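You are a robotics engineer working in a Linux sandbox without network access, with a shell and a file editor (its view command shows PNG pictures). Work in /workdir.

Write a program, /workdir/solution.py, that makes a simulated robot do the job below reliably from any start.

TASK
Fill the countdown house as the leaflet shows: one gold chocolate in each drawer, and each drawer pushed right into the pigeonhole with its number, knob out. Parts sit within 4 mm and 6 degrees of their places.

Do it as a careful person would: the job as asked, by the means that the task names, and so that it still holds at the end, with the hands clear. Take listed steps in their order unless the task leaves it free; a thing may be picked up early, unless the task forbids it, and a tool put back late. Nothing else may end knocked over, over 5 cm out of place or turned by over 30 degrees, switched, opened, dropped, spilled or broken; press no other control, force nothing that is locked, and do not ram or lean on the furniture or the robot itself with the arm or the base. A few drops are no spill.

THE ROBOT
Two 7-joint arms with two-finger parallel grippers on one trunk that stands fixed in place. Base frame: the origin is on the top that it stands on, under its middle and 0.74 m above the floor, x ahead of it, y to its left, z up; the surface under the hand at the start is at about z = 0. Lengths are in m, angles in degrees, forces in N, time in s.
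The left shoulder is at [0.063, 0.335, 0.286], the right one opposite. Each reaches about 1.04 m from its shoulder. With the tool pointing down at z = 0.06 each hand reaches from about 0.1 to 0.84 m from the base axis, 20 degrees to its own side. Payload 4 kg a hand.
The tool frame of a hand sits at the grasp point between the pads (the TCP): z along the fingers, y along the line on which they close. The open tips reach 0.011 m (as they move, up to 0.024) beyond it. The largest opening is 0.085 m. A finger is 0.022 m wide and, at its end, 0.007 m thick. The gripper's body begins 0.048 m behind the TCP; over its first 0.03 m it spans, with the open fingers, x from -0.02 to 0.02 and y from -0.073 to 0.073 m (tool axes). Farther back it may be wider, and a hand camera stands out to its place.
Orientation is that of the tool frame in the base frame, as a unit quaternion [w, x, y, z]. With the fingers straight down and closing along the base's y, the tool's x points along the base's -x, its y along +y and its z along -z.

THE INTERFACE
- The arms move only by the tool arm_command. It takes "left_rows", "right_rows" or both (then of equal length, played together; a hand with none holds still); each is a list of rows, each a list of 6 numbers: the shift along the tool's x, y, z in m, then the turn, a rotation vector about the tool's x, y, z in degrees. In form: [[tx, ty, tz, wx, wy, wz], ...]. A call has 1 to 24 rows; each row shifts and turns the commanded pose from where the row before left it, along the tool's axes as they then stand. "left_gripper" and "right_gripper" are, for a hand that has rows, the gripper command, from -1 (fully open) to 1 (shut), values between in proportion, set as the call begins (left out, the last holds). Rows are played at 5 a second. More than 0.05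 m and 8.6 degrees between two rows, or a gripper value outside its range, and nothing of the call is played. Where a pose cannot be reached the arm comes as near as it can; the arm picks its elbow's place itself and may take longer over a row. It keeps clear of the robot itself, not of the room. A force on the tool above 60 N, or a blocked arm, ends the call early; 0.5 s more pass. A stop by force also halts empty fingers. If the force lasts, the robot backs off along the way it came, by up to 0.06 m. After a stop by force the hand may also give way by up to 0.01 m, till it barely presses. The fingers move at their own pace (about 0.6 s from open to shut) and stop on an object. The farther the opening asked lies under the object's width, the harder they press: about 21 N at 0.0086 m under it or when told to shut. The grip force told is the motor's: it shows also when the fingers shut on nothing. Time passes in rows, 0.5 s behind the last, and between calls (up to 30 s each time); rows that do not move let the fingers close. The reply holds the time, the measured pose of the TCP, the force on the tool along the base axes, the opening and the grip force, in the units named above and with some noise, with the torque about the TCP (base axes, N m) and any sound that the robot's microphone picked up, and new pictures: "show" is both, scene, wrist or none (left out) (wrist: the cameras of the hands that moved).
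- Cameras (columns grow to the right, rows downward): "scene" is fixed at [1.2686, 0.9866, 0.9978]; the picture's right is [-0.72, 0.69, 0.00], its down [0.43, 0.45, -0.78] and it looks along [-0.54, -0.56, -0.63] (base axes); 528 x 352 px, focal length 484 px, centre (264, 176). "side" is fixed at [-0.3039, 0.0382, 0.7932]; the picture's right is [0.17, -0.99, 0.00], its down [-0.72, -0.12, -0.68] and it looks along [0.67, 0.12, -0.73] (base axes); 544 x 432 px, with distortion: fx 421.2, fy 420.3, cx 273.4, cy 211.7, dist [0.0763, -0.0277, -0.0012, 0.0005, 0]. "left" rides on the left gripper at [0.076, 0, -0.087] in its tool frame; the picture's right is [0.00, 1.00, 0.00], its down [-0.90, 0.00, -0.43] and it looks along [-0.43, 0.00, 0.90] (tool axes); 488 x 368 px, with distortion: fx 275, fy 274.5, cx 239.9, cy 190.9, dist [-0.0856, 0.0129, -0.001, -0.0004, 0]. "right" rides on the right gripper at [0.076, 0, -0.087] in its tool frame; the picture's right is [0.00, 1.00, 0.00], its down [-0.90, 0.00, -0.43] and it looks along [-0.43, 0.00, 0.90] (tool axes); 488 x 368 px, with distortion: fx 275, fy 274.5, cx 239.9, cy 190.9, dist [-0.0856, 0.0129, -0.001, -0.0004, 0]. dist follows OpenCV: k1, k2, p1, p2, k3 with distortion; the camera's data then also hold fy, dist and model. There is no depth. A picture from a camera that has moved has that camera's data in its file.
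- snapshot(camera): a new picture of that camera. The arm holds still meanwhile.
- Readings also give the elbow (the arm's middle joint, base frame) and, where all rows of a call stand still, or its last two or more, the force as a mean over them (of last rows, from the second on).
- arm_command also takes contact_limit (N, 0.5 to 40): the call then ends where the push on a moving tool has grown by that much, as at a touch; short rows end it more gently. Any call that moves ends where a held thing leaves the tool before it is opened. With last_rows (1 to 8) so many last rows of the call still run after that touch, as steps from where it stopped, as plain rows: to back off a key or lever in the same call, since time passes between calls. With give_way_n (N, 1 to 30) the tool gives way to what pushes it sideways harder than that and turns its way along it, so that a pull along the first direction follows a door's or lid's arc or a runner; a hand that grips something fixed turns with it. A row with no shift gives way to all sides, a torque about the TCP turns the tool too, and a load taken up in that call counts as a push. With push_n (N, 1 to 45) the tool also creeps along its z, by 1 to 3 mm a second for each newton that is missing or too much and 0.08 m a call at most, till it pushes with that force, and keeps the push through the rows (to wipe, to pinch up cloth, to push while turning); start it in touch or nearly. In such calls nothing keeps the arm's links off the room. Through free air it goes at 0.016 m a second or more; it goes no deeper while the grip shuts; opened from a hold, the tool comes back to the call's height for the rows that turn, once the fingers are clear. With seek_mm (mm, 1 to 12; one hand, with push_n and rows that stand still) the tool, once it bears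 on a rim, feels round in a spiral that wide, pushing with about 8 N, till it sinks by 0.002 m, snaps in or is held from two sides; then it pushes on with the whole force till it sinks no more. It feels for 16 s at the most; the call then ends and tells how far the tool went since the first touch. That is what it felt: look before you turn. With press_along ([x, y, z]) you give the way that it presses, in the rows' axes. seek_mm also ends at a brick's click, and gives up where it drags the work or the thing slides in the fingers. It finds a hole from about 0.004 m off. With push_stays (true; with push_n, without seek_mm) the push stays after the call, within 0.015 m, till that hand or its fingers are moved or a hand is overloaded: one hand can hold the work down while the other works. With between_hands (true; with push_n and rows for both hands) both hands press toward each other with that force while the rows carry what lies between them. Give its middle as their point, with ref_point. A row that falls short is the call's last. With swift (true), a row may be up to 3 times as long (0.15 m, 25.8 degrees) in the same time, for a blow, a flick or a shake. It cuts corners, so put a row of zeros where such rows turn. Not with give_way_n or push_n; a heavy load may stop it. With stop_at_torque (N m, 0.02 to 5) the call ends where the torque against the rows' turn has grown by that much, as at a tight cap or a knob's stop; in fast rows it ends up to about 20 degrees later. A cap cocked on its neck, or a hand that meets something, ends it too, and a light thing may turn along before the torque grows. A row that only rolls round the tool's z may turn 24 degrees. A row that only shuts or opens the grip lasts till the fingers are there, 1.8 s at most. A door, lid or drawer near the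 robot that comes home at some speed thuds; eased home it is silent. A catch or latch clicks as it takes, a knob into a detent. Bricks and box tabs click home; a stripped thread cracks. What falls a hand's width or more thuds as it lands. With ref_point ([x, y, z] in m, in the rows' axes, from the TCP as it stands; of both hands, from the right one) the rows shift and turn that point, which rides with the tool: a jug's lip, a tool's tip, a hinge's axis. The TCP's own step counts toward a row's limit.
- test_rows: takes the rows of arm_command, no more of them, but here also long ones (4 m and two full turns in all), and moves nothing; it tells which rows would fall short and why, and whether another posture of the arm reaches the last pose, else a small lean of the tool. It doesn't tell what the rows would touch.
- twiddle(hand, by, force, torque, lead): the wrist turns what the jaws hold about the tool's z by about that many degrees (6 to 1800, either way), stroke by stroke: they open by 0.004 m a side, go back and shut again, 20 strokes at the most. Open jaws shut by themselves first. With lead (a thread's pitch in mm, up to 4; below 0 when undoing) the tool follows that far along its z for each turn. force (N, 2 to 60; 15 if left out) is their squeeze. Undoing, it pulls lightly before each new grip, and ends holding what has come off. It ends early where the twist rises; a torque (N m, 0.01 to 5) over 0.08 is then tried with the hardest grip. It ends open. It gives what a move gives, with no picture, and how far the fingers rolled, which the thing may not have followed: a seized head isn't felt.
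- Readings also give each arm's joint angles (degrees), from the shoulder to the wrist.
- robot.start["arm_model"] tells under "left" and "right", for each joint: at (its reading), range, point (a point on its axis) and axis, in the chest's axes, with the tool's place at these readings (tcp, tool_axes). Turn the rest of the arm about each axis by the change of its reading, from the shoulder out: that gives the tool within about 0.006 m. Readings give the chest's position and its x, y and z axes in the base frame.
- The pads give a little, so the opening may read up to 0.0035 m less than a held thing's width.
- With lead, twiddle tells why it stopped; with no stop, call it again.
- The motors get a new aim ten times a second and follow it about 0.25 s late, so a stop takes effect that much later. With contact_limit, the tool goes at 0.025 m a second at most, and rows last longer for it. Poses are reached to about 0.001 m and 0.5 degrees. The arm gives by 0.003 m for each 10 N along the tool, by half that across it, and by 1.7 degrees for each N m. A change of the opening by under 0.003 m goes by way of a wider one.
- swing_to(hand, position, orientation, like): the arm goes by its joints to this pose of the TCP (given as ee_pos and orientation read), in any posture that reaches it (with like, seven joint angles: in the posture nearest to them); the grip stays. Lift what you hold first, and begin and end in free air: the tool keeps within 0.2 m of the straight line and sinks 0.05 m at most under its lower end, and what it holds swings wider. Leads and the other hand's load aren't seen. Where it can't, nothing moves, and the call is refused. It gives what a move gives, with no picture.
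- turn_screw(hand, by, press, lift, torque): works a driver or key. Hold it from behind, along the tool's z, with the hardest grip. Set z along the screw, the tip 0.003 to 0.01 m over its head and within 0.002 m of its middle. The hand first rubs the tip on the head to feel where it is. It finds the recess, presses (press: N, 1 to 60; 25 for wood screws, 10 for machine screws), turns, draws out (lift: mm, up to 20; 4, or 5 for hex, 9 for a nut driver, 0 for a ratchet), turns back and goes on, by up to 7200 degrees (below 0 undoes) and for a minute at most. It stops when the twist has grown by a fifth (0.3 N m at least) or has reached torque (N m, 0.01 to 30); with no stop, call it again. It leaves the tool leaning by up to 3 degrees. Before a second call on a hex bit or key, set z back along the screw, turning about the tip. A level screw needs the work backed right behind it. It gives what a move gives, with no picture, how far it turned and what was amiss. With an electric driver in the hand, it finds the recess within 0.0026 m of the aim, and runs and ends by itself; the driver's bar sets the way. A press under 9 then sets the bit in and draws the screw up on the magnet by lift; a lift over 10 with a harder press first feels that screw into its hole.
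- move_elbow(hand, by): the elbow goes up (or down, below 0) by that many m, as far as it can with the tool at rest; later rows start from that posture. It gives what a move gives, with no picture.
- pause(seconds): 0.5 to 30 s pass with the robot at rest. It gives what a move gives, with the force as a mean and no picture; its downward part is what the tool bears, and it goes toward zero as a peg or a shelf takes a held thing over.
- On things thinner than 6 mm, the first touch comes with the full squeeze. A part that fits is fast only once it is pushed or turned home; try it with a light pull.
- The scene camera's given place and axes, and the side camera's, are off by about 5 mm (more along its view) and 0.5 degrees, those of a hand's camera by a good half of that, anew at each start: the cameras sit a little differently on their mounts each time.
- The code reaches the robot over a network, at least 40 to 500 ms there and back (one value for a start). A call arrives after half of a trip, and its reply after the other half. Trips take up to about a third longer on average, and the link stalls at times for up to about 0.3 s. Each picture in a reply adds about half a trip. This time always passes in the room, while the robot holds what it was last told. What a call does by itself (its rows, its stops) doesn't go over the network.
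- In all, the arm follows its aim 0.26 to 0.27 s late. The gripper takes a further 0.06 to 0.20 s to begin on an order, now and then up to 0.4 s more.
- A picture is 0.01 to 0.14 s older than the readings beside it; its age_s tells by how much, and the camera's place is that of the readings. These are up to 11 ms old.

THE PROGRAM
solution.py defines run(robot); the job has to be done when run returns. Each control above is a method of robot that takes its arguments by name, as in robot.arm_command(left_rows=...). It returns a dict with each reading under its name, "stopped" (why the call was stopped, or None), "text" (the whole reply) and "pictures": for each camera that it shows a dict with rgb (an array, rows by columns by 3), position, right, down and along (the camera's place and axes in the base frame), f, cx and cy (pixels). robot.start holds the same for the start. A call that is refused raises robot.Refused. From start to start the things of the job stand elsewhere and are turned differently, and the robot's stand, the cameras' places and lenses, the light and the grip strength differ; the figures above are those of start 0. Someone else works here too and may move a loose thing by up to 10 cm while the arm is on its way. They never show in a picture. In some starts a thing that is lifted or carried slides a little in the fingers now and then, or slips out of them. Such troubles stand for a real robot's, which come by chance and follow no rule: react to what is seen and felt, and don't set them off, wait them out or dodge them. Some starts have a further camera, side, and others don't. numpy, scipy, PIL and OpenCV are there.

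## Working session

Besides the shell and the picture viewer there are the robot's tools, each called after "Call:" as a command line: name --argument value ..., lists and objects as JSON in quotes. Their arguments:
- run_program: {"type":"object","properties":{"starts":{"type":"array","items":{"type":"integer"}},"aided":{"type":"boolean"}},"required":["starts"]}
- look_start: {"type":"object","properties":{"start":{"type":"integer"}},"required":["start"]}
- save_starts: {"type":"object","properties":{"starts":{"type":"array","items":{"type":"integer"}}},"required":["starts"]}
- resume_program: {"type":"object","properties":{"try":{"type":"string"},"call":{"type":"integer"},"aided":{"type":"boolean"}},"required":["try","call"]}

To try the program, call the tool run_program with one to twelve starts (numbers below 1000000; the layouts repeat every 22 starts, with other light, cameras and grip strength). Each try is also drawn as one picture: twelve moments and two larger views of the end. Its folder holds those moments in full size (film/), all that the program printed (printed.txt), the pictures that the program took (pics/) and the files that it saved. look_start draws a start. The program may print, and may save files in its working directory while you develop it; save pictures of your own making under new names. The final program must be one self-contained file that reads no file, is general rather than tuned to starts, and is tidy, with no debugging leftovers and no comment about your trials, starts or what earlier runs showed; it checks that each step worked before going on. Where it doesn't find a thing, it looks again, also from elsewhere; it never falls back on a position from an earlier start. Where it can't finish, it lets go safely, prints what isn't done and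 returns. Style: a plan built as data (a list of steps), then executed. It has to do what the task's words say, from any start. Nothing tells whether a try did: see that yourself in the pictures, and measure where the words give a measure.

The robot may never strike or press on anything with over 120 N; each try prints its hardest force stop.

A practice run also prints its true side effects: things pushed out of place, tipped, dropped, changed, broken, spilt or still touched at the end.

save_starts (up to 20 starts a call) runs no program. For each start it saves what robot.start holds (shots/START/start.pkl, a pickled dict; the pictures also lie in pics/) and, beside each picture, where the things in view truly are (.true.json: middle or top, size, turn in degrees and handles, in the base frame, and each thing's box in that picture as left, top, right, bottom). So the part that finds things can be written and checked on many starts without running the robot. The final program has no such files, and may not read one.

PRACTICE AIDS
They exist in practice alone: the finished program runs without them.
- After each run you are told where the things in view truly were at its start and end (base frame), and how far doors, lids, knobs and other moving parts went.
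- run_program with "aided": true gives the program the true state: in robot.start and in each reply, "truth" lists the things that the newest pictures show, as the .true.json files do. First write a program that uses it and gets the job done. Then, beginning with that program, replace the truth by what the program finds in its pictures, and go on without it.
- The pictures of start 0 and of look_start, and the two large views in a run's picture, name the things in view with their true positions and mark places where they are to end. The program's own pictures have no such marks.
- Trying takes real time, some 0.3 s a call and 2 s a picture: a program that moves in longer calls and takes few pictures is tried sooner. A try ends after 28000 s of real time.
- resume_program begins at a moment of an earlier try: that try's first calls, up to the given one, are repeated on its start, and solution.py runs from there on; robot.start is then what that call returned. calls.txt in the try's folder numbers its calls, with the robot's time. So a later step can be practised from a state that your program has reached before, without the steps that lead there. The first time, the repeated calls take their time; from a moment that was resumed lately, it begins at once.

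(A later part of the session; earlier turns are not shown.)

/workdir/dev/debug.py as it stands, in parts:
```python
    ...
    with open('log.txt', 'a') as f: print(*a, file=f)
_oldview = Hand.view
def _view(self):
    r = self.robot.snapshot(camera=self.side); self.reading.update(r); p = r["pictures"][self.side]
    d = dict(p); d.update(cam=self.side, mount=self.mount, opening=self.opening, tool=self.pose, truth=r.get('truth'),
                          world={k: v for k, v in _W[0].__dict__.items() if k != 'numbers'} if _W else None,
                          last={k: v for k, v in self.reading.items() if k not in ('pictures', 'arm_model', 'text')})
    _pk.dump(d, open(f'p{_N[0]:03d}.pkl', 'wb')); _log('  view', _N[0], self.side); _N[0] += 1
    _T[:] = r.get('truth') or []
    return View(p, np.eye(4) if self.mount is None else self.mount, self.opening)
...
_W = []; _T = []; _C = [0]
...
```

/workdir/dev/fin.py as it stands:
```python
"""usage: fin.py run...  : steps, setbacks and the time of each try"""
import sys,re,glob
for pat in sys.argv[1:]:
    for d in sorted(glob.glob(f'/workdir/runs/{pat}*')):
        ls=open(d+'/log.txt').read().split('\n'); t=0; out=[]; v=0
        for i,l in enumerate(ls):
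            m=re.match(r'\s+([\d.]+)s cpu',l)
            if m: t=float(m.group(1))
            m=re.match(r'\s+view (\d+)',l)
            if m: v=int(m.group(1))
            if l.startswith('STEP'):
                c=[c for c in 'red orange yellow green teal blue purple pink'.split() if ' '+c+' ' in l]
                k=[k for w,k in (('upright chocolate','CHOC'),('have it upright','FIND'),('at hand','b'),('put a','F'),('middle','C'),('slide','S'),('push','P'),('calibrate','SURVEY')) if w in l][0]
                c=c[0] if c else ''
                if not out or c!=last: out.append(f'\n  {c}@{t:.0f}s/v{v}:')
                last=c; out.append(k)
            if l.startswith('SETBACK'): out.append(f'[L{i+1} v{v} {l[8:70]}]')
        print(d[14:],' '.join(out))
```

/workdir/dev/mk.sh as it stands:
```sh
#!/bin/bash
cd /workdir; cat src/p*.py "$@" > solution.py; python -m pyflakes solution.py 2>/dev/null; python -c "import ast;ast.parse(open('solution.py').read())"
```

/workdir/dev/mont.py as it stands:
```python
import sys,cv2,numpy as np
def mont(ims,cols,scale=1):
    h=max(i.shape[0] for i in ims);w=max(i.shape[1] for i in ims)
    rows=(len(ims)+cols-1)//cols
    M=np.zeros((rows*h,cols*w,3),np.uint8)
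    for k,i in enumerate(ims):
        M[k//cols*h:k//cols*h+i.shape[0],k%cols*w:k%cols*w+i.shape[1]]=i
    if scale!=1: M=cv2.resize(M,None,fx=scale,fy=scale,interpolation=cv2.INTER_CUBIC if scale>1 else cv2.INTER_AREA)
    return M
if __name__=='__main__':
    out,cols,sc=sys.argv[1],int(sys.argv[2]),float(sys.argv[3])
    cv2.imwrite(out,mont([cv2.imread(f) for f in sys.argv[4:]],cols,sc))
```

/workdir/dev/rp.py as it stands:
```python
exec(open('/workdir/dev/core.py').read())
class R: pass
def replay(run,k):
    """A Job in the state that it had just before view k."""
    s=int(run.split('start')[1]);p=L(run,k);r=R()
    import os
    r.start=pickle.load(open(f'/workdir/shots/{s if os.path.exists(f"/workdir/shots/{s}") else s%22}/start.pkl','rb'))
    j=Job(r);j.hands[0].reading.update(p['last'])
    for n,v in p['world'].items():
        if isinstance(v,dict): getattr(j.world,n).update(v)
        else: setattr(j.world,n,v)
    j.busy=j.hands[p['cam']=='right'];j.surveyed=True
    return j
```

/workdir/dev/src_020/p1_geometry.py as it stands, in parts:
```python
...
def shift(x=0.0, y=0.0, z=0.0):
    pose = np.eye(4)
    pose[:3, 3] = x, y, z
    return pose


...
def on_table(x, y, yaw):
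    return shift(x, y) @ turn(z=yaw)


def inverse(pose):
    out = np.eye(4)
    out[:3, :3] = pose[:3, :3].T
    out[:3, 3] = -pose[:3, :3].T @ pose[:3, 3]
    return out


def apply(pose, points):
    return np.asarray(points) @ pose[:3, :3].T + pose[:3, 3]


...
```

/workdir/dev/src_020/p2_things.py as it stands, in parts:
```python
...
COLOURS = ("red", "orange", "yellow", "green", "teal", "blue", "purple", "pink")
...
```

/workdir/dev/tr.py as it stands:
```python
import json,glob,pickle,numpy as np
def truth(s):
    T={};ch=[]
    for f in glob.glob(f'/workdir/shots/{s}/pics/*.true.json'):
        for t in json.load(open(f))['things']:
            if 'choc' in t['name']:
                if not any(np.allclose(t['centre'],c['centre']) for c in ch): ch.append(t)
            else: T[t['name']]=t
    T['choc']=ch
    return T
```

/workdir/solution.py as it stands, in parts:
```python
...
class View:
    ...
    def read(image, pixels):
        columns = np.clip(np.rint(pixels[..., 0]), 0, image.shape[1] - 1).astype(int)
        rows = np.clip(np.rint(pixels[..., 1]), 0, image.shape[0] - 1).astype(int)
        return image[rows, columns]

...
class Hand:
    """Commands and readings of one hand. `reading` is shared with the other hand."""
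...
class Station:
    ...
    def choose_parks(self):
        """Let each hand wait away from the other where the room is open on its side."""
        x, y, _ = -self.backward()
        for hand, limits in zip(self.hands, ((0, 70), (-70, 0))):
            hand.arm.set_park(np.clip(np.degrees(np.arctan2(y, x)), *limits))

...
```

Call:
run_program --starts '[44,60,27,32,35,19]' --aided true

```text
start 44: the program crashed; ended at 34 s after 8 calls; force stops 0; side effects: none; picture: runs/020_start44/film.png
truly, at the start (base frame, m): countdown house middle [0.389, 0.072, 0.109], turned -180.0 degrees; red little drawer middle [0.726, 0.199, 0.021], turned -177.0 degrees; gold chocolate middle [0.165, 0.187, 0.015], turned 169.0 degrees; orange little drawer middle [0.635, 0.337, 0.021], turned 175.0 degrees; gold chocolate middle [0.112, 0.197, 0.015], turned -151.0 degrees; yellow little drawer middle [0.448, 0.273, 0.021], turned 168.0 degrees; gold chocolate middle [0.059, 0.207, 0.015], turned -111.0 degrees; green little drawer middle [0.835, 0.338, 0.021], turned -145.0 degrees; gold chocolate middle [0.006, 0.217, 0.015], turned -71.0 degrees; teal little drawer middle [0.533, 0.32, 0.021], turned 180.0 degrees; gold chocolate middle [0.155, 0.132, 0.015], turned -31.0 degrees; blue little drawer middle [0.645, 0.202, 0.021], turned 167.0 degrees; gold chocolate middle [0.102, 0.142, 0.015], turned 9.0 degrees; purple little drawer middle [0.72, 0.341, 0.021], turned -174.0 degrees; gold chocolate middle [0.049, 0.152, 0.015], turned 49.0 degrees; pink little drawer middle [0.869, 0.182, 0.021], turned 166.0 degrees
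truly, at the end (base frame, m): countdown house middle [0.389, 0.072, 0.109], turned -180.0 degrees; red little drawer middle [0.726, 0.199, 0.021], turned -177.0 degrees; gold chocolate middle [0.165, 0.187, 0.015], turned 169.0 degrees; orange little drawer middle [0.635, 0.337, 0.021], turned 175.0 degrees; gold chocolate middle [0.112, 0.197, 0.015], turned -151.0 degrees; yellow little drawer middle [0.448, 0.273, 0.021], turned 168.0 degrees; gold chocolate middle [0.059, 0.207, 0.015], turned -111.0 degrees; green little drawer middle [0.835, 0.338, 0.021], turned -145.0 degrees; gold chocolate middle [0.006, 0.217, 0.015], turned -71.0 degrees; teal little drawer middle [0.533, 0.32, 0.021], turned 180.0 degrees; gold chocolate middle [0.155, 0.132, 0.015], turned -31.0 degrees; blue little drawer middle [0.645, 0.202, 0.021], turned 167.0 degrees; gold chocolate middle [0.102, 0.142, 0.015], turned 9.0 degrees; purple little drawer middle [0.72, 0.341, 0.021], turned -174.0 degrees; gold chocolate middle [0.049, 0.152, 0.015], turned 49.0 degrees; pink little drawer middle [0.869, 0.182, 0.021], turned 166.0 degrees
Traceback (most recent call last):
  File "solution.py", line 2135, in run
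    step.act(job, *step.subject)
    ~~~~~~~~^^^^^^^^^^^^^^^^^^^^
  File "solution.py", line 1910, in survey
    self.calibrate(hand)
    ~~~~~~~~~~~~~~^^^^^^
  File "solution.py", line 1361, in calibrate
    seen = self.sightings(hand, target, 0.36, yaw_of(house) + np.array([90, 0, 270, 180]))
  File "solution.py", line 1345, in sightings
    view = self.visit(hand, (looking(target, azimuth + angle, tilt, distance)
  File "solution.py", line 1326, in visit
    return self.look(hand)
           ~~~~~~~~~^^^^^^
  File "solution.py", line 1310, in look
    view = hand.view()
  File "solution.py", line 2162, in _view
    _pk.dump(d, open(f'p{_N[0]:03d}.pkl', 'wb')); _log('  view', _N[0], self.side); _N[0] += 1
    ~~~~~~~~^^^^^^^^^^^^^^^^^^^^^^^^^^^^^^^^^^^^
_pickle.PicklingError: Can't pickle <class '<run_path>.Known'>: import of module '<run_path>' failed

start 60: the program crashed; ended at 35 s after 8 calls; force stops 0; side effects: none; picture: runs/020_start60/film.png
truly, at the start (base frame, m): countdown house middle [0.363, 0.083, 0.109], turned -173.0 degrees; red little drawer middle [0.731, 0.127, 0.021], turned 164.0 degrees; gold chocolate middle [0.132, 0.195, 0.015], turned 176.0 degrees; orange little drawer middle [0.623, 0.322, 0.021], turned 179.0 degrees; gold chocolate middle [0.078, 0.2, 0.015], turned -144.0 degrees; yellow little drawer middle [0.446, 0.306, 0.021], turned -156.0 degrees; gold chocolate middle [0.024, 0.204, 0.015], turned -104.0 degrees; green little drawer middle [0.825, 0.354, 0.021], turned 161.0 degrees; gold chocolate middle [-0.029, 0.208, 0.015], turned -64.0 degrees; teal little drawer middle [0.549, 0.238, 0.021], turned 170.0 degrees; gold chocolate middle [0.128, 0.14, 0.015], turned -24.0 degrees; blue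 little drawer middle [0.638, 0.15, 0.021], turned -170.0 degrees; gold chocolate middle [0.074, 0.144, 0.015], turned 16.0 degrees; purple little drawer middle [0.753, 0.237, 0.021], turned -179.0 degrees; gold chocolate middle [0.02, 0.148, 0.015], turned 56.0 degrees; pink little drawer middle [0.848, 0.199, 0.021], turned -155.0 degrees
truly, at the end (base frame, m): countdown house middle [0.363, 0.083, 0.109], turned -173.0 degrees; red little drawer middle [0.731, 0.127, 0.021], turned 164.0 degrees; gold chocolate middle [0.132, 0.195, 0.015], turned 176.0 degrees; orange little drawer middle [0.623, 0.322, 0.021], turned 179.0 degrees; gold chocolate middle [0.078, 0.2, 0.015], turned -144.0 degrees; yellow little drawer middle [0.446, 0.306, 0.021], turned -156.0 degrees; gold chocolate middle [0.024, 0.204, 0.015], turned -104.0 degrees; green little drawer middle [0.825, 0.354, 0.021], turned 161.0 degrees; gold chocolate middle [-0.029, 0.208, 0.015], turned -64.0 degrees; teal little drawer middle [0.549, 0.238, 0.021], turned 170.0 degrees; gold chocolate middle [0.128, 0.14, 0.015], turned -24.0 degrees; blue little drawer middle [0.638, 0.15, 0.021], turned -170.0 degrees; gold chocolate middle [0.074, 0.144, 0.015], turned 16.0 degrees; purple little drawer middle [0.753, 0.237, 0.021], turned -179.0 degrees; gold chocolate middle [0.02, 0.148, 0.015], turned 56.0 degrees; pink little drawer middle [0.848, 0.199, 0.021], turned -155.0 degrees
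Traceback (most recent call last):
  File "solution.py", line 2135, in run
    step.act(job, *step.subject)
    ~~~~~~~~^^^^^^^^^^^^^^^^^^^^
  File "solution.py", line 1910, in survey
    self.calibrate(hand)
    ~~~~~~~~~~~~~~^^^^^^
  File "solution.py", line 1361, in calibrate
    seen = self.sightings(hand, target, 0.36, yaw_of(house) + np.array([90, 0, 270, 180]))
  File "solution.py", line 1345, in sightings
    view = self.visit(hand, (looking(target, azimuth + angle, tilt, distance)
  File "solution.py", line 1326, in visit
    return self.look(hand)
           ~~~~~~~~~^^^^^^
  File "solution.py", line 1310, in look
    view = hand.view()
  File "solution.py", line 2162, in _view
    _pk.dump(d, open(f'p{_N[0]:03d}.pkl', 'wb')); _log('  view', _N[0], self.side); _N[0] += 1
    ~~~~~~~~^^^^^^^^^^^^^^^^^^^^^^^^^^^^^^^^^^^^
_pickle.PicklingError: Can't pickle <class '<run_path>.Known'>: import of module '<run_path>' failed

start 27: the program crashed; ended at 34 s after 8 calls; force stops 0; side effects: none; picture: runs/020_start27/film.png
truly, at the start (base frame, m): countdown house middle [0.222, -0.132, 0.109], turned 153.0 degrees; red little drawer middle [0.508, -0.397, 0.021], turned 160.0 degrees; gold chocolate middle [0.376, 0.104, 0.015], turned 141.0 degrees; orange little drawer middle [0.641, -0.131, 0.021], turned 128.0 degrees; gold chocolate middle [0.334, 0.139, 0.015], turned -179.0 degrees; yellow little drawer middle [0.436, -0.199, 0.021], turned 161.0 degrees; gold chocolate middle [0.292, 0.173, 0.015], turned -139.0 degrees; green little drawer middle [0.751, -0.269, 0.021], turned 128.0 degrees; gold chocolate middle [0.25, 0.207, 0.015], turned -99.0 degrees; teal little drawer middle [0.507, -0.007, 0.021], turned 146.0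 degrees; gold chocolate middle [0.34, 0.061, 0.015], turned -59.0 degrees; blue little drawer middle [0.546, -0.211, 0.021], turned 138.0 degrees; gold chocolate middle [0.299, 0.095, 0.015], turned -19.0 degrees; purple little drawer middle [0.597, -0.313, 0.021], turned 117.0 degrees; gold chocolate middle [0.257, 0.129, 0.015], turned 21.0 degrees; pink little drawer middle [0.655, -0.421, 0.021], turned 112.0 degrees
truly, at the end (base frame, m): countdown house middle [0.222, -0.132, 0.109], turned 153.0 degrees; red little drawer middle [0.508, -0.397, 0.021], turned 160.0 degrees; gold chocolate middle [0.376, 0.104, 0.015], turned 141.0 degrees; orange little drawer middle [0.641, -0.131, 0.021], turned 128.0 degrees; gold chocolate middle [0.334, 0.139, 0.015], turned -179.0 degrees; yellow little drawer middle [0.436, -0.199, 0.021], turned 161.0 degrees; gold chocolate middle [0.292, 0.173, 0.015], turned -139.0 degrees; green little drawer middle [0.751, -0.269, 0.021], turned 128.0 degrees; gold chocolate middle [0.25, 0.207, 0.015], turned -99.0 degrees; teal little drawer middle [0.507, -0.007, 0.021], turned 146.0 degrees; gold chocolate middle [0.34, 0.061, 0.015], turned -59.0 degrees; blue little drawer middle [0.546, -0.211, 0.021], turned 138.0 degrees; gold chocolate middle [0.299, 0.095, 0.015], turned -19.0 degrees; purple little drawer middle [0.597, -0.313, 0.021], turned 117.0 degrees; gold chocolate middle [0.257, 0.129, 0.015], turned 21.0 degrees; pink little drawer middle [0.655, -0.421, 0.021], turned 112.0 degrees
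Traceback (most recent call last):
  File "solution.py", line 2135, in run
    step.act(job, *step.subject)
    ~~~~~~~~^^^^^^^^^^^^^^^^^^^^
  File "solution.py", line 1910, in survey
    self.calibrate(hand)
    ~~~~~~~~~~~~~~^^^^^^
  File "solution.py", line 1361, in calibrate
    seen = self.sightings(hand, target, 0.36, yaw_of(house) + np.array([90, 0, 270, 180]))
  File "solution.py", line 1345, in sightings
    view = self.visit(hand, (looking(target, azimuth + angle, tilt, distance)
  File "solution.py", line 1326, in visit
    return self.look(hand)
           ~~~~~~~~~^^^^^^
  File "solution.py", line 1310, in look
    view = hand.view()
  File "solution.py", line 2162, in _view
    _pk.dump(d, open(f'p{_N[0]:03d}.pkl', 'wb')); _log('  view', _N[0], self.side); _N[0] += 1
    ~~~~~~~~^^^^^^^^^^^^^^^^^^^^^^^^^^^^^^^^^^^^
_pickle.PicklingError: Can't pickle <class '<run_path>.Known'>: import of module '<run_path>' failed

start 32: the program crashed; ended at 35 s after 9 calls; force stops 0; side effects: none; picture: runs/020_start32/film.png
truly, at the start (base frame, m): countdown house middle [0.211, -0.152, 0.109], turned 157.0 degrees; red little drawer middle [0.588, -0.297, 0.021], turned 115.0 degrees; gold chocolate middle [0.357, 0.036, 0.015], turned 119.0 degrees; orange little drawer middle [0.619, -0.121, 0.021], turned 138.0 degrees; gold chocolate middle [0.331, 0.083, 0.015], turned 159.0 degrees; yellow little drawer middle [0.438, -0.329, 0.021], turned 110.0 degrees; gold chocolate middle [0.305, 0.131, 0.015], turned -161.0 degrees; green little drawer middle [0.76, -0.277, 0.021], turned 131.0 degrees; gold chocolate middle [0.279, 0.178, 0.015], turned -121.0 degrees; teal little drawer middle [0.507, -0.103, 0.021], turned 155.0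 degrees; gold chocolate middle [0.308, 0.009, 0.015], turned -81.0 degrees; blue little drawer middle [0.517, -0.244, 0.021], turned 118.0 degrees; gold chocolate middle [0.282, 0.056, 0.015], turned -41.0 degrees; purple little drawer middle [0.66, -0.185, 0.021], turned 135.0 degrees; gold chocolate middle [0.256, 0.104, 0.015], turned -1.0 degrees; pink little drawer middle [0.573, -0.435, 0.021], turned 166.0 degrees
truly, at the end (base frame, m): countdown house middle [0.211, -0.152, 0.109], turned 157.0 degrees; red little drawer middle [0.588, -0.297, 0.021], turned 115.0 degrees; gold chocolate middle [0.357, 0.036, 0.015], turned 119.0 degrees; orange little drawer middle [0.619, -0.121, 0.021], turned 138.0 degrees; gold chocolate middle [0.331, 0.083, 0.015], turned 159.0 degrees; yellow little drawer middle [0.438, -0.329, 0.021], turned 110.0 degrees; gold chocolate middle [0.305, 0.131, 0.015], turned -161.0 degrees; green little drawer middle [0.76, -0.277, 0.021], turned 131.0 degrees; gold chocolate middle [0.279, 0.178, 0.015], turned -121.0 degrees; teal little drawer middle [0.507, -0.103, 0.021], turned 155.0 degrees; gold chocolate middle [0.308, 0.009, 0.015], turned -81.0 degrees; blue little drawer middle [0.517, -0.244, 0.021], turned 118.0 degrees; gold chocolate middle [0.282, 0.056, 0.015], turned -41.0 degrees; purple little drawer middle [0.66, -0.185, 0.021], turned 135.0 degrees; gold chocolate middle [0.256, 0.104, 0.015], turned -1.0 degrees; pink little drawer middle [0.573, -0.435, 0.021], turned 166.0 degrees
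Traceback (most recent call last):
  File "solution.py", line 2135, in run
    step.act(job, *step.subject)
    ~~~~~~~~^^^^^^^^^^^^^^^^^^^^
  File "solution.py", line 1910, in survey
    self.calibrate(hand)
    ~~~~~~~~~~~~~~^^^^^^
  File "solution.py", line 1361, in calibrate
    seen = self.sightings(hand, target, 0.36, yaw_of(house) + np.array([90, 0, 270, 180]))
  File "solution.py", line 1345, in sightings
    view = self.visit(hand, (looking(target, azimuth + angle, tilt, distance)
  File "solution.py", line 1326, in visit
    return self.look(hand)
           ~~~~~~~~~^^^^^^
  File "solution.py", line 1310, in look
    view = hand.view()
  File "solution.py", line 2162, in _view
    _pk.dump(d, open(f'p{_N[0]:03d}.pkl', 'wb')); _log('  view', _N[0], self.side); _N[0] += 1
    ~~~~~~~~^^^^^^^^^^^^^^^^^^^^^^^^^^^^^^^^^^^^
_pickle.PicklingError: Can't pickle <class '<run_path>.Known'>: import of module '<run_path>' failed

start 35: the program crashed; ended at 29 s after 7 calls; force stops 0; side effects: none; picture: runs/020_start35/film.png
truly, at the start (base frame, m): countdown house middle [0.244, 0.042, 0.109], turned 69.0 degrees; red little drawer middle [0.414, -0.332, 0.021], turned 88.0 degrees; gold chocolate middle [0.391, 0.278, 0.015], turned 95.0 degrees; orange little drawer middle [0.545, -0.241, 0.021], turned 95.0 degrees; gold chocolate middle [0.386, 0.332, 0.015], turned 135.0 degrees; yellow little drawer middle [0.424, -0.12, 0.021], turned 70.0 degrees; gold chocolate middle [0.381, 0.385, 0.015], turned 175.0 degrees; green little drawer middle [0.545, -0.412, 0.021], turned 75.0 degrees; gold chocolate middle [0.376, 0.439, 0.015], turned -145.0 degrees; teal little drawer middle [0.539, -0.022, 0.021], turned 67.0 degrees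; gold chocolate middle [0.335, 0.273, 0.015], turned -105.0 degrees; blue little drawer middle [0.431, -0.244, 0.021], turned 63.0 degrees; gold chocolate middle [0.33, 0.326, 0.015], turned -65.0 degrees; purple little drawer middle [0.529, -0.322, 0.021], turned 92.0 degrees; gold chocolate middle [0.325, 0.38, 0.015], turned -25.0 degrees; pink little drawer middle [0.435, -0.437, 0.021], turned 96.0 degrees
truly, at the end (base frame, m): countdown house middle [0.244, 0.042, 0.109], turned 69.0 degrees; red little drawer middle [0.414, -0.332, 0.021], turned 88.0 degrees; gold chocolate middle [0.391, 0.278, 0.015], turned 95.0 degrees; orange little drawer middle [0.545, -0.241, 0.021], turned 95.0 degrees; gold chocolate middle [0.386, 0.332, 0.015], turned 135.0 degrees; yellow little drawer middle [0.424, -0.12, 0.021], turned 70.0 degrees; gold chocolate middle [0.381, 0.385, 0.015], turned 175.0 degrees; green little drawer middle [0.545, -0.412, 0.021], turned 75.0 degrees; gold chocolate middle [0.376, 0.439, 0.015], turned -145.0 degrees; teal little drawer middle [0.539, -0.022, 0.021], turned 67.0 degrees; gold chocolate middle [0.335, 0.273, 0.015], turned -105.0 degrees; blue little drawer middle [0.431, -0.244, 0.021], turned 63.0 degrees; gold chocolate middle [0.33, 0.326, 0.015], turned -65.0 degrees; purple little drawer middle [0.529, -0.322, 0.021], turned 92.0 degrees; gold chocolate middle [0.325, 0.38, 0.015], turned -25.0 degrees; pink little drawer middle [0.435, -0.437, 0.021], turned 96.0 degrees
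Traceback (most recent call last):
  File "solution.py", line 2135, in run
    step.act(job, *step.subject)
    ~~~~~~~~^^^^^^^^^^^^^^^^^^^^
  File "solution.py", line 1910, in survey
    self.calibrate(hand)
    ~~~~~~~~~~~~~~^^^^^^
  File "solution.py", line 1361, in calibrate
    seen = self.sightings(hand, target, 0.36, yaw_of(house) + np.array([90, 0, 270, 180]))
  File "solution.py", line 1345, in sightings
    view = self.visit(hand, (looking(target, azimuth + angle, tilt, distance)
  File "solution.py", line 1326, in visit
    return self.look(hand)
           ~~~~~~~~~^^^^^^
  File "solution.py", line 1310, in look
    view = hand.view()
  File "solution.py", line 2162, in _view
    _pk.dump(d, open(f'p{_N[0]:03d}.pkl', 'wb')); _log('  view', _N[0], self.side); _N[0] += 1
    ~~~~~~~~^^^^^^^^^^^^^^^^^^^^^^^^^^^^^^^^^^^^
_pickle.PicklingError: Can't pickle <class '<run_path>.Known'>: import of module '<run_path>' failed

start 19: the program crashed; ended at 34 s after 8 calls; force stops 0; side effects: none; picture: runs/020_start19/film.png
truly, at the start (base frame, m): countdown house middle [0.229, -0.112, 0.109], turned 121.0 degrees; red little drawer middle [0.448, -0.302, 0.021], turned 145.0 degrees; gold chocolate middle [0.321, 0.171, 0.015], turned 147.0 degrees; orange little drawer middle [0.614, -0.126, 0.021], turned 118.0 degrees; gold chocolate middle [0.276, 0.201, 0.015], turned -173.0 degrees; yellow little drawer middle [0.406, -0.076, 0.021], turned 124.0 degrees; gold chocolate middle [0.231, 0.23, 0.015], turned -133.0 degrees; green little drawer middle [0.749, -0.289, 0.021], turned 125.0 degrees; gold chocolate middle [0.185, 0.259, 0.015], turned -93.0 degrees; teal little drawer middle [0.475, -0.118, 0.021], turned 146.0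 degrees; gold chocolate middle [0.291, 0.124, 0.015], turned -53.0 degrees; blue little drawer middle [0.561, -0.305, 0.021], turned 133.0 degrees; gold chocolate middle [0.246, 0.154, 0.015], turned -13.0 degrees; purple little drawer middle [0.683, -0.221, 0.021], turned 114.0 degrees; gold chocolate middle [0.2, 0.183, 0.015], turned 27.0 degrees; pink little drawer middle [0.51, -0.396, 0.021], turned 122.0 degrees
truly, at the end (base frame, m): countdown house middle [0.229, -0.112, 0.109], turned 121.0 degrees; red little drawer middle [0.448, -0.302, 0.021], turned 145.0 degrees; gold chocolate middle [0.321, 0.171, 0.015], turned 147.0 degrees; orange little drawer middle [0.614, -0.126, 0.021], turned 118.0 degrees; gold chocolate middle [0.276, 0.201, 0.015], turned -173.0 degrees; yellow little drawer middle [0.406, -0.076, 0.021], turned 124.0 degrees; gold chocolate middle [0.231, 0.23, 0.015], turned -133.0 degrees; green little drawer middle [0.749, -0.289, 0.021], turned 125.0 degrees; gold chocolate middle [0.185, 0.259, 0.015], turned -93.0 degrees; teal little drawer middle [0.475, -0.118, 0.021], turned 146.0 degrees; gold chocolate middle [0.291, 0.124, 0.015], turned -53.0 degrees; blue little drawer middle [0.561, -0.305, 0.021], turned 133.0 degrees; gold chocolate middle [0.246, 0.154, 0.015], turned -13.0 degrees; purple little drawer middle [0.683, -0.221, 0.021], turned 114.0 degrees; gold chocolate middle [0.2, 0.183, 0.015], turned 27.0 degrees; pink little drawer middle [0.51, -0.396, 0.021], turned 122.0 degrees
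Traceback (most recent call last):
  File "solution.py", line 2135, in run
    step.act(job, *step.subject)
    ~~~~~~~~^^^^^^^^^^^^^^^^^^^^
  File "solution.py", line 1910, in survey
    self.calibrate(hand)
    ~~~~~~~~~~~~~~^^^^^^
  File "solution.py", line 1361, in calibrate
    seen = self.sightings(hand, target, 0.36, yaw_of(house) + np.array([90, 0, 270, 180]))
  File "solution.py", line 1345, in sightings
    view = self.visit(hand, (looking(target, azimuth + angle, tilt, distance)
  File "solution.py", line 1326, in visit
    return self.look(hand)
           ~~~~~~~~~^^^^^^
  File "solution.py", line 1310, in look
    view = hand.view()
  File "solution.py", line 2162, in _view
    _pk.dump(d, open(f'p{_N[0]:03d}.pkl', 'wb')); _log('  view', _N[0], self.side); _N[0] += 1
    ~~~~~~~~^^^^^^^^^^^^^^^^^^^^^^^^^^^^^^^^^^^^
_pickle.PicklingError: Can't pickle <class '<run_path>.Known'>: import of module '<run_path>' failed
```

```bash
cd /workdir/dev; python - <<'E'
s=open('debug.py').read()
s=s.replace("world={k: v for k, v in _W[0].__dict__.items() if k != 'numbers'} if _W else None,","world=_plain(_W[0]) if _W else None,")
s=s.replace("_oldview = Hand.view","""def _plain(w):
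    d = {k: dict(v) if isinstance(v, dict) else v for k, v in w.__dict__.items() if k != 'numbers'}
    d['filled'] = {k: dict(v.__dict__) for k, v in d['filled'].items()}
    return d
_oldview = Hand.view""")
open('debug.py','w').write(s)
s=open('rp.py').read()
s=s.replace("    j.busy=","""    for c,d in list(j.world.filled.items()):
        o=R();o.__dict__.update(d);j.world.filled[c]=o
    j.choose_parks()
    j.busy=""")
open('rp.py','w').write(s)
E
cd ..; dev/mk.sh dev/debug.py; python - <<'E'
import runpy,pickle
g=runpy.run_path('solution.py');w=g['World']();print(len(pickle.dumps(g['_plain'](w))))
E
rm -rf runs/020_*
```

```text
22327
```

Call:
run_program --starts '[44,60,27,32,35,19]' --aided true

```text
start 44: the program ran to its end; ended at 1290 s after 536 calls; force stops 0; side effects: none; picture: runs/021_start44/film.png
truly, at the start (base frame, m): countdown house middle [0.389, 0.072, 0.109], turned -180.0 degrees; red little drawer middle [0.726, 0.199, 0.021], turned -177.0 degrees; gold chocolate middle [0.165, 0.187, 0.015], turned 169.0 degrees; orange little drawer middle [0.635, 0.337, 0.021], turned 175.0 degrees; gold chocolate middle [0.112, 0.197, 0.015], turned -151.0 degrees; yellow little drawer middle [0.448, 0.273, 0.021], turned 168.0 degrees; gold chocolate middle [0.059, 0.207, 0.015], turned -111.0 degrees; green little drawer middle [0.835, 0.338, 0.021], turned -145.0 degrees; gold chocolate middle [0.006, 0.217, 0.015], turned -71.0 degrees; teal little drawer middle [0.533, 0.32, 0.021], turned 180.0 degrees; gold chocolate middle [0.155, 0.132, 0.015], turned -31.0 degrees; blue little drawer middle [0.645, 0.202, 0.021], turned 167.0 degrees; gold chocolate middle [0.102, 0.142, 0.015], turned 9.0 degrees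; purple little drawer middle [0.72, 0.341, 0.021], turned -174.0 degrees; gold chocolate middle [0.049, 0.152, 0.015], turned 49.0 degrees; pink little drawer middle [0.869, 0.182, 0.021], turned 166.0 degrees
truly, at the end (base frame, m): countdown house middle [0.389, 0.072, 0.109], turned -180.0 degrees; red little drawer middle [0.476, 0.104, 0.107], turned -180.0 degrees; gold chocolate middle [0.477, 0.094, 0.101], turned 172.0 degrees; orange little drawer middle [0.418, 0.103, 0.107], turned -180.0 degrees; gold chocolate middle [0.417, 0.092, 0.101], turned -153.0 degrees; yellow little drawer middle [0.361, 0.103, 0.107], turned -180.0 degrees; gold chocolate middle [0.362, 0.094, 0.051], turned -72.0 degrees; green little drawer middle [0.301, 0.103, 0.107], turned 180.0 degrees; gold chocolate middle [0.303, 0.095, 0.051], turned -70.0 degrees; teal little drawer middle [0.477, 0.103, 0.057], turned -180.0 degrees; gold chocolate middle [0.363, 0.094, 0.101], turned -62.0 degrees; blue little drawer middle [0.418, 0.103, 0.057], turned -180.0 degrees; gold chocolate middle [0.3, 0.095, 0.101], turned 9.0 degrees; purple little drawer middle [0.36, 0.103, 0.057], turned -180.0 degrees; gold chocolate middle [0.477, 0.095, 0.051], turned 45.0 degrees; pink little drawer middle [0.303, 0.103, 0.057], turned 180.0 degrees
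Setback in the step to put a chocolate into the teal drawer: stopped in row 21 (right hand): the held thing left the tool

start 60: the program ran to its end; ended at 1483 s after 609 calls; force stops 0; side effects: none; picture: runs/021_start60/film.png
truly, at the start (base frame, m): countdown house middle [0.363, 0.083, 0.109], turned -173.0 degrees; red little drawer middle [0.731, 0.127, 0.021], turned 164.0 degrees; gold chocolate middle [0.132, 0.195, 0.015], turned 176.0 degrees; orange little drawer middle [0.623, 0.322, 0.021], turned 179.0 degrees; gold chocolate middle [0.078, 0.2, 0.015], turned -144.0 degrees; yellow little drawer middle [0.446, 0.306, 0.021], turned -156.0 degrees; gold chocolate middle [0.024, 0.204, 0.015], turned -104.0 degrees; green little drawer middle [0.825, 0.354, 0.021], turned 161.0 degrees; gold chocolate middle [-0.029, 0.208, 0.015], turned -64.0 degrees; teal little drawer middle [0.549, 0.238, 0.021], turned 170.0 degrees; gold chocolate middle [0.128, 0.14, 0.015], turned -24.0 degrees; blue little drawer middle [0.638, 0.15, 0.021], turned -170.0 degrees; gold chocolate middle [0.074, 0.144, 0.015], turned 16.0 degrees; purple little drawer middle [0.753, 0.237, 0.021], turned -179.0 degrees; gold chocolate middle [0.02, 0.148, 0.015], turned 56.0 degrees; pink little drawer middle [0.848, 0.199, 0.021], turned -155.0 degrees
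truly, at the end (base frame, m): countdown house middle [0.363, 0.083, 0.109], turned -173.0 degrees; red little drawer middle [0.447, 0.124, 0.107], turned -173.0 degrees; orange little drawer middle [0.388, 0.117, 0.107], turned -173.0 degrees; yellow little drawer middle [0.332, 0.11, 0.107], turned -173.0 degrees; gold chocolate middle [0.274, 0.094, 0.101], turned -109.0 degrees; green little drawer middle [0.274, 0.103, 0.107], turned -173.0 degrees; gold chocolate middle [0.389, 0.108, 0.051], turned -66.0 degrees; teal little drawer middle [0.447, 0.124, 0.057], turned -173.0 degrees; blue little drawer middle [0.389, 0.117, 0.057], turned -174.0 degrees; purple little drawer middle [0.33, 0.11, 0.057], turned -173.0 degrees; pink little drawer middle [0.273, 0.103, 0.057], turned -173.0 degrees; gold chocolate middle [0.331, 0.101, 0.051], turned 91.0 degrees
Setback in the step to have the purple drawer at hand: purple is no longer where it was
Setback in the step to slide the pink drawer into its pigeonhole: there is no room to set pink down
Setback in the step to push the pink drawer right in: the pink drawer still stands out
Setback in the step to push the pink drawer right in: the pink drawer still stands out

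start 27: the program ran to its end; ended at 1232 s after 516 calls; force stops 0; side effects: none; picture: runs/021_start27/film.png
truly, at the start (base frame, m): countdown house middle [0.222, -0.132, 0.109], turned 153.0 degrees; red little drawer middle [0.508, -0.397, 0.021], turned 160.0 degrees; gold chocolate middle [0.376, 0.104, 0.015], turned 141.0 degrees; orange little drawer middle [0.641, -0.131, 0.021], turned 128.0 degrees; gold chocolate middle [0.334, 0.139, 0.015], turned -179.0 degrees; yellow little drawer middle [0.436, -0.199, 0.021], turned 161.0 degrees; gold chocolate middle [0.292, 0.173, 0.015], turned -139.0 degrees; green little drawer middle [0.751, -0.269, 0.021], turned 128.0 degrees; gold chocolate middle [0.25, 0.207, 0.015], turned -99.0 degrees; teal little drawer middle [0.507, -0.007, 0.021], turned 146.0 degrees; gold chocolate middle [0.34, 0.061, 0.015], turned -59.0 degrees; blue little drawer middle [0.546, -0.211, 0.021], turned 138.0 degrees; gold chocolate middle [0.299, 0.095, 0.015], turned -19.0 degrees; purple little drawer middle [0.597, -0.313, 0.021], turned 117.0 degrees; gold chocolate middle [0.257, 0.129, 0.015], turned 21.0 degrees; pink little drawer middle [0.655, -0.421, 0.021], turned 112.0 degrees
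truly, at the end (base frame, m): countdown house middle [0.222, -0.132, 0.109], turned 153.0 degrees; red little drawer middle [0.313, -0.144, 0.107], turned 153.0 degrees; gold chocolate middle [0.257, -0.125, 0.101], turned 143.0 degrees; orange little drawer middle [0.262, -0.118, 0.107], turned 153.0 degrees; gold chocolate middle [0.31, -0.152, 0.051], turned 144.0 degrees; yellow little drawer middle [0.21, -0.091, 0.107], turned 153.0 degrees; gold chocolate middle [0.153, -0.071, 0.051], turned -151.0 degrees; green little drawer middle [0.158, -0.065, 0.107], turned 153.0 degrees; gold chocolate middle [0.205, -0.099, 0.051], turned -99.0 degrees; teal little drawer middle [0.313, -0.143, 0.057], turned 153.0 degrees; gold chocolate middle [0.308, -0.151, 0.101], turned -58.0 degrees; blue little drawer middle [0.261, -0.117, 0.057], turned 153.0 degrees; gold chocolate middle [0.202, -0.098, 0.101], turned 16.0 degrees; purple little drawer middle [0.21, -0.091, 0.057], turned 153.0 degrees; gold chocolate middle [0.257, -0.125, 0.051], turned 18.0 degrees; pink little drawer middle [0.159, -0.065, 0.057], turned 153.0 degrees
Setback in the step to put a chocolate into the pink drawer: the grip on chocolate 5 failed

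start 32: the program ran to its end; ended at 1416 s after 591 calls; force stops 0; side effects: none; picture: runs/021_start32/film.png
truly, at the start (base frame, m): countdown house middle [0.211, -0.152, 0.109], turned 157.0 degrees; red little drawer middle [0.588, -0.297, 0.021], turned 115.0 degrees; gold chocolate middle [0.357, 0.036, 0.015], turned 119.0 degrees; orange little drawer middle [0.619, -0.121, 0.021], turned 138.0 degrees; gold chocolate middle [0.331, 0.083, 0.015], turned 159.0 degrees; yellow little drawer middle [0.438, -0.329, 0.021], turned 110.0 degrees; gold chocolate middle [0.305, 0.131, 0.015], turned -161.0 degrees; green little drawer middle [0.76, -0.277, 0.021], turned 131.0 degrees; gold chocolate middle [0.279, 0.178, 0.015], turned -121.0 degrees; teal little drawer middle [0.507, -0.103, 0.021], turned 155.0 degrees; gold chocolate middle [0.308, 0.009, 0.015], turned -81.0 degrees; blue little drawer middle [0.517, -0.244, 0.021], turned 118.0 degrees; gold chocolate middle [0.282, 0.056, 0.015], turned -41.0 degrees; purple little drawer middle [0.66, -0.185, 0.021], turned 135.0 degrees; gold chocolate middle [0.256, 0.104, 0.015], turned -1.0 degrees; pink little drawer middle [0.573, -0.435, 0.021], turned 166.0 degrees
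truly, at the end (base frame, m): countdown house middle [0.211, -0.152, 0.109], turned 157.0 degrees; red little drawer middle [0.303, -0.157, 0.107], turned 157.0 degrees; gold chocolate middle [0.299, -0.165, 0.101], turned 117.0 degrees; orange little drawer middle [0.249, -0.135, 0.107], turned 157.0 degrees; gold chocolate middle [0.297, -0.165, 0.051], turned 126.0 degrees; yellow little drawer middle [0.196, -0.112, 0.107], turned 157.0 degrees; gold chocolate middle [0.19, -0.12, 0.051], turned -159.0 degrees; green little drawer middle [0.143, -0.09, 0.107], turned 157.0 degrees; gold chocolate middle [0.141, -0.099, 0.051], turned -166.0 degrees; teal little drawer middle [0.302, -0.157, 0.057], turned 157.0 degrees; gold chocolate middle [0.245, -0.143, 0.101], turned -85.0 degrees; blue little drawer middle [0.25, -0.135, 0.057], turned 157.0 degrees; gold chocolate middle [0.245, -0.143, 0.051], turned -40.0 degrees; purple little drawer middle [0.196, -0.112, 0.057], turned 157.0 degrees; gold chocolate middle [0.139, -0.098, 0.101], turned 36.0 degrees; pink little drawer middle [0.144, -0.09, 0.057], turned 157.0 degrees
Setback in the step to push the green drawer right in: the green drawer still stands out

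start 35: the program ran to its end; ended at 1308 s after 536 calls; force stops 0; side effects: none; picture: runs/021_start35/film.png
truly, at the start (base frame, m): countdown house middle [0.244, 0.042, 0.109], turned 69.0 degrees; red little drawer middle [0.414, -0.332, 0.021], turned 88.0 degrees; gold chocolate middle [0.391, 0.278, 0.015], turned 95.0 degrees; orange little drawer middle [0.545, -0.241, 0.021], turned 95.0 degrees; gold chocolate middle [0.386, 0.332, 0.015], turned 135.0 degrees; yellow little drawer middle [0.424, -0.12, 0.021], turned 70.0 degrees; gold chocolate middle [0.381, 0.385, 0.015], turned 175.0 degrees; green little drawer middle [0.545, -0.412, 0.021], turned 75.0 degrees; gold chocolate middle [0.376, 0.439, 0.015], turned -145.0 degrees; teal little drawer middle [0.539, -0.022, 0.021], turned 67.0 degrees; gold chocolate middle [0.335, 0.273, 0.015], turned -105.0 degrees; blue little drawer middle [0.431, -0.244, 0.021], turned 63.0 degrees; gold chocolate middle [0.33, 0.326, 0.015], turned -65.0 degrees; purple little drawer middle [0.529, -0.322, 0.021], turned 92.0 degrees; gold chocolate middle [0.325, 0.38, 0.015], turned -25.0 degrees; pink little drawer middle [0.435, -0.437, 0.021], turned 96.0 degrees
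truly, at the end (base frame, m): countdown house middle [0.244, 0.042, 0.109], turned 69.0 degrees; red little drawer middle [0.242, -0.05, 0.107], turned 69.0 degrees; gold chocolate middle [0.235, -0.046, 0.101], turned 96.0 degrees; orange little drawer middle [0.263, 0.004, 0.107], turned 69.0 degrees; gold chocolate middle [0.255, 0.008, 0.101], turned 132.0 degrees; yellow little drawer middle [0.284, 0.057, 0.107], turned 69.0 degrees; gold chocolate middle [0.296, 0.116, 0.101], turned 171.0 degrees; green little drawer middle [0.305, 0.112, 0.107], turned 69.0 degrees; gold chocolate middle [0.234, -0.047, 0.051], turned -143.0 degrees; teal little drawer middle [0.242, -0.051, 0.057], turned 69.0 degrees; gold chocolate middle [0.274, 0.06, 0.101], turned -68.0 degrees; blue little drawer middle [0.263, 0.004, 0.057], turned 69.0 degrees; gold chocolate middle [0.297, 0.113, 0.051], turned -66.0 degrees; purple little drawer middle [0.284, 0.057, 0.057], turned 68.0 degrees; gold chocolate middle [0.254, 0.009, 0.051], turned -27.0 degrees; pink little drawer middle [0.305, 0.111, 0.057], turned 69.0 degrees
Setback in the step to have the red drawer at hand: the red drawer's contents aren't as they were
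Setback in the step to put a chocolate into the teal drawer: stopped in row 3 (right hand): the force on the tool changed by as much as was asked
Setback in the step to put a chocolate into the teal drawer: stopped in row 3 (right hand): the force on the tool changed by as much as was asked
Setback in the step to put a chocolate into the teal drawer: chocolate 10 is no longer where it was

start 19: the program ran to its end; ended at 1151 s after 418 calls; force stops 0; side effects: none; picture: runs/021_start19/film.png
truly, at the start (base frame, m): countdown house middle [0.229, -0.112, 0.109], turned 121.0 degrees; red little drawer middle [0.448, -0.302, 0.021], turned 145.0 degrees; gold chocolate middle [0.321, 0.171, 0.015], turned 147.0 degrees; orange little drawer middle [0.614, -0.126, 0.021], turned 118.0 degrees; gold chocolate middle [0.276, 0.201, 0.015], turned -173.0 degrees; yellow little drawer middle [0.406, -0.076, 0.021], turned 124.0 degrees; gold chocolate middle [0.231, 0.23, 0.015], turned -133.0 degrees; green little drawer middle [0.749, -0.289, 0.021], turned 125.0 degrees; gold chocolate middle [0.185, 0.259, 0.015], turned -93.0 degrees; teal little drawer middle [0.475, -0.118, 0.021], turned 146.0 degrees; gold chocolate middle [0.291, 0.124, 0.015], turned -53.0 degrees; blue little drawer middle [0.561, -0.305, 0.021], turned 133.0 degrees; gold chocolate middle [0.246, 0.154, 0.015], turned -13.0 degrees; purple little drawer middle [0.683, -0.221, 0.021], turned 114.0 degrees; gold chocolate middle [0.2, 0.183, 0.015], turned 27.0 degrees; pink little drawer middle [0.51, -0.396, 0.021], turned 122.0 degrees
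truly, at the end (base frame, m): countdown house middle [0.229, -0.112, 0.109], turned 121.0 degrees; red little drawer middle [0.302, -0.169, 0.107], turned 122.0 degrees; gold chocolate middle [0.262, -0.123, 0.101], turned 146.0 degrees; orange little drawer middle [0.271, -0.121, 0.107], turned 121.0 degrees; gold chocolate middle [0.202, -0.025, 0.101], turned -174.0 degrees; yellow little drawer middle [0.241, -0.07, 0.107], turned 121.0 degrees; gold chocolate middle [0.262, -0.125, 0.051], turned -135.0 degrees; green little drawer middle [0.21, -0.021, 0.107], turned 121.0 degrees; gold chocolate middle [0.203, -0.027, 0.051], turned -89.0 degrees; teal little drawer middle [0.301, -0.17, 0.057], turned 121.0 degrees; gold chocolate middle [0.295, -0.173, 0.101], turned -77.0 degrees; blue little drawer middle [0.271, -0.121, 0.057], turned 121.0 degrees; gold chocolate middle [0.232, -0.075, 0.101], turned -15.0 degrees; purple little drawer middle [0.241, -0.071, 0.057], turned 121.0 degrees; gold chocolate middle [0.294, -0.175, 0.051], turned 5.0 degrees; pink little drawer middle [0.211, -0.022, 0.057], turned 121.0 degrees
```

```bash
cd /workdir; python dev/fin.py 021; ls runs/021_start44 | head -20
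```

```text
021_start19 
  @0s/v0: SURVEY 
  red@184s/v12: b F S 
  orange@304s/v19: b b F S 
  yellow@433s/v29: b F S 
  green@520s/v36: b b F S P 
  teal@658s/v48: b F S 
  blue@750s/v55: b b F S 
  purple@877s/v65: b b F S 
  pink@998s/v75: b b F S P
021_start27 
  @0s/v0: SURVEY 
  red@186s/v12: b b F S P 
  orange@322s/v24: b b F S P 
  yellow@443s/v36: b b F S P 
  green@557s/v48: b b F S P 
  teal@687s/v61: b b F S 
  blue@795s/v73: b b F S 
  purple@915s/v83: b b F S P 
  pink@1052s/v97: b b F [L800 v101 the grip on chocolate 5 failed] b F C C C S
021_start32 
  @0s/v0: SURVEY 
  red@191s/v13: b b F S 
  orange@326s/v23: b b F C C S P 
  yellow@500s/v39: b b F C C C C C C C S P 
  green@706s/v66: b b F S P [L642 v82 the green drawer still stands out] P 
  teal@859s/v85: b b F S P 
  blue@997s/v99: b b F S P 
  purple@1129s/v111: b b F S P 
  pink@1257s/v123: b b F S P
021_start35 
  @0s/v0: SURVEY 
  red@185s/v12: b [L67 v13 the red drawer's contents aren't as they were] b b F S P 
  orange@339s/v27: b b F C S P 
  yellow@480s/v42: b b F S P 
  green@630s/v55: b b F C S P 
  teal@772s/v70: b b F [L569 v74 stopped in row 3 (right hand): the force on the tool changed b] b F [L580 v76 stopped in row 3 (right hand): the force on the tool changed b] b F [L589 v78 chocolate 10 is no longer where it was] b F S 
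  blue@943s/v88: b b F S 
  purple@1048s/v100: b b F S 
  pink@1163s/v111: b b F S P
021_start44 
  @0s/v0: SURVEY 
  red@218s/v15: b b F S 
  orange@336s/v27: b b F C C S 
  yellow@480s/v41: b b F S 
  green@586s/v51: b b F S P 
  teal@715s/v64: b b F [L510 v68 stopped in row 21 (right hand): the held thing left the tool] b F S 
  blue@858s/v78: b b F S P 
  purple@998s/v91: b b F S P 
  pink@1118s/v103: b b b F S P
021_start60 
  @0s/v0: SURVEY 
  red@202s/v12: b b F S 
  orange@322s/v22: b b F S 
  yellow@446s/v33: b F C S P 
  green@565s/v44: b b b F S P 
  teal@755s/v59: b b F S 
  blue@873s/v69: b b F S 
  purple@995s/v80: b [L652 v81 purple is no longer where it was] b b b F C S P 
  pink@1193s/v100: b b b b F S [L960 v124 there is no room to set pink down] b S P [L1031 v134 the pink drawer still stands out] P [L1050 v137 the pink drawer still stands out] P
calls.txt
film
film.png
log.txt
p000.pkl
p001.pkl
p002.pkl
p003.pkl
p004.pkl
p005.pkl
p006.pkl
p007.pkl
p008.pkl
p009.pkl
p010.pkl
p011.pkl
p012.pkl
p013.pkl
p014.pkl
p015.pkl
```

```bash
cd /workdir; cat > dev/off.py <<'E'
"""usage: off.py run : true offset of each chocolate in its drawer, the last time both were listed"""
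exec(open('/workdir/dev/core.py').read())
import glob,os
def dpose(t):
    return on_table(*t['centre'][:2],t['yaw'])@shift(y=-.0195,z=t['centre'][2]-0.021)
def offsets(tr):
    out={}
    for d in tr or []:
        if 'drawer' in d['name']:
            T=dpose(d)
            for t in tr:
                if 'choc' in t['name']:
                    o=apply(inverse(T),t['centre'])*1000-(0,28.5,14.5)
                    if np.abs(o).max()<18: out[d['name'].split()[0]]=(o[:2],t['tilt'],d['centre'][2])
    return out
if __name__=='__main__':
  for d in sorted(glob.glob(f'/workdir/runs/{sys.argv[1]}*')):
    last={}
    for f in sorted(glob.glob(d+'/p[0-9]*.pkl')):
        last.update(offsets(pickle.load(open(f,'rb'))['truth']))
    print(d[14:],' '.join(f"{c[:3]}{'' if last[c][2]>.04 else '?'}({last[c][0][0]:.1f},{last[c][0][1]:.1f}){'' if last[c][1]<3 else 'TILT'}" if c in last else c+'-' for c in COLOURS))
E
python dev/off.py 021; python - <<'E'
import pickle
p=pickle.load(open('/workdir/runs/021_start32/p050.pkl','rb'));print(p['truth'][:3])
E
grep -n "STEP\|filled\|pinch\|centred\|release" runs/021_start32/log.txt | sed -n 8,60p
```

```text
021_start19 red(0.3,-0.9) ora(2.9,-0.3) yel(0.3,1.3) gre(0.7,-0.1) tea(-0.7,-0.4) blu(1.2,0.8) purple- pin(-0.2,0.4)
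021_start27 red(1.3,-0.5) ora(1.3,-0.5) yel(4.0,0.9) green- tea(-1.4,0.4) blu(-0.1,-0.1) pur(0.8,0.4) pin(2.6,-0.9)
021_start32 red(0.6,-0.1) ora(0.6,-0.1) yellow- gre(0.6,-0.1) tea(1.5,0.3) blu(1.5,0.3) pur(2.4,0.7) pin(-0.8,0.5)
021_start35 red(1.2,-1.0) ora(0.9,-0.1) yel(-0.8,1.4) gre(0.5,0.8) tea(0.9,-0.1) blu(1.4,1.2) purple- pin(-1.0,-0.8)
021_start44 red(-1.0,1.0) ora(1.0,2.0) yel(-2.0,-0.0) gre(1.0,-1.0) tea(0.0,-1.0) blue- pur(-2.0,-0.0) pin(0.0,-1.0)
021_start60 red(0.1,0.1) ora(0.1,0.1) yel(1.2,0.9) gre(1.1,-0.1) tea(-1.9,0.3) blu(0.9,-0.0) purple- pin(-1.1,-1.8)
[{'name': 'countdown house', 'centre': [0.211, -0.152, 0.109], 'size': [0.268, 0.107, 0.218], 'yaw': 157.0, 'tilt': 0, 'foot_top_z': [0.0, 0.218]}, {'name': 'red little drawer', 'centre': [0.303, -0.157, 0.107], 'size': [0.05, 0.075, 0.042], 'yaw': 157.0, 'tilt': 0, 'foot_top_z': [0.086, 0.128]}, {'name': 'gold chocolate', 'centre': [0.299, -0.165, 0.101], 'size': [0.024, 0.024, 0.021], 'yaw': 117.0, 'tilt': 0, 'foot_top_z': [0.09, 0.111]}]
149:STEP have the orange drawer at hand
169:STEP have the orange drawer at hand
170:STEP put a chocolate into the orange drawer
189:release [  -0.4    0.5    6.2    0.     0.  -156.7]
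197:filled [-1.5  5.   0. ]
198:STEP have the chocolate in the middle of the orange drawer
208:pinch 1.384180046543039 13.40000000000011 [-2.  5.  0.]
216:centred [1. 3. 0.]
217:STEP have the chocolate in the middle of the orange drawer
227:pinch 0.3137978064979355 17.20000000000003 [1.3 3.3 0. ]
235:centred [0. 0. 0.]
236:STEP slide the orange drawer into its pigeonhole
270:STEP push the orange drawer right in
287:STEP have the yellow drawer at hand
308:STEP have the yellow drawer at hand
309:STEP put a chocolate into the yellow drawer
328:release [  -0.6    1.8    5.9   -0.1    0.  -156.7]
336:filled [-0.  3. -0.]
337:STEP have the chocolate in the middle of the yellow drawer
347:pinch -0.1647981958297698 17.200000000000003 [ 0.  3. -0.]
355:centred [ 3. -0. -0.]
356:STEP have the chocolate in the middle of the yellow drawer
366:pinch 1.0129793380316 20.0 [ 3.  0. -0.]
374:centred [ 3.5  1.5 -0. ]
375:STEP have the chocolate in the middle of the yellow drawer
385:pinch 0.012979338031599008 20.0 [ 3.7  1.7 -0. ]
393:centred [ 3.5  0.5 -0. ]
394:STEP have the chocolate in the middle of the yellow drawer
404:pinch 0.31297933803160066 20.0 [ 3.5  0.5 -0. ]
412:centred [ 3.5  2.  -0. ]
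413:STEP have the chocolate in the middle of the yellow drawer
423:pinch 14.680178981084314 19.19999999999995 [ 3.3  1.7 -0. ]
427:centred [ 3.7  1.7 -0. ]
428:STEP have the chocolate in the middle of the yellow drawer
438:pinch 0.12398806835633991 19.866666666666625 [ 3.5  2.  -0. ]
446:centred [ 3.   0.5 -0. ]
447:STEP have the chocolate in the middle of the yellow drawer
451:STEP slide the yellow drawer into its pigeonhole
497:STEP push the yellow drawer right in
514:STEP have the green drawer at hand
535:STEP have the green drawer at hand
536:STEP put a chocolate into the green drawer
555:release [  -0.8   -0.3    6.    -0.1    0.  -121.8]
563:filled [ 1. -0.  0.]
564:STEP slide the green drawer into its pigeonhole
625:STEP push the green drawer right in
646:STEP push the green drawer right in
663:STEP have the teal drawer at hand
683:STEP have the teal drawer at hand
684:STEP put a chocolate into the teal drawer
703:release [  0.    0.7   7.2  -0.5   0.  168.3]
711:filled [ 1.   0.5 -0. ]
712:STEP slide the teal drawer into its pigeonhole
```

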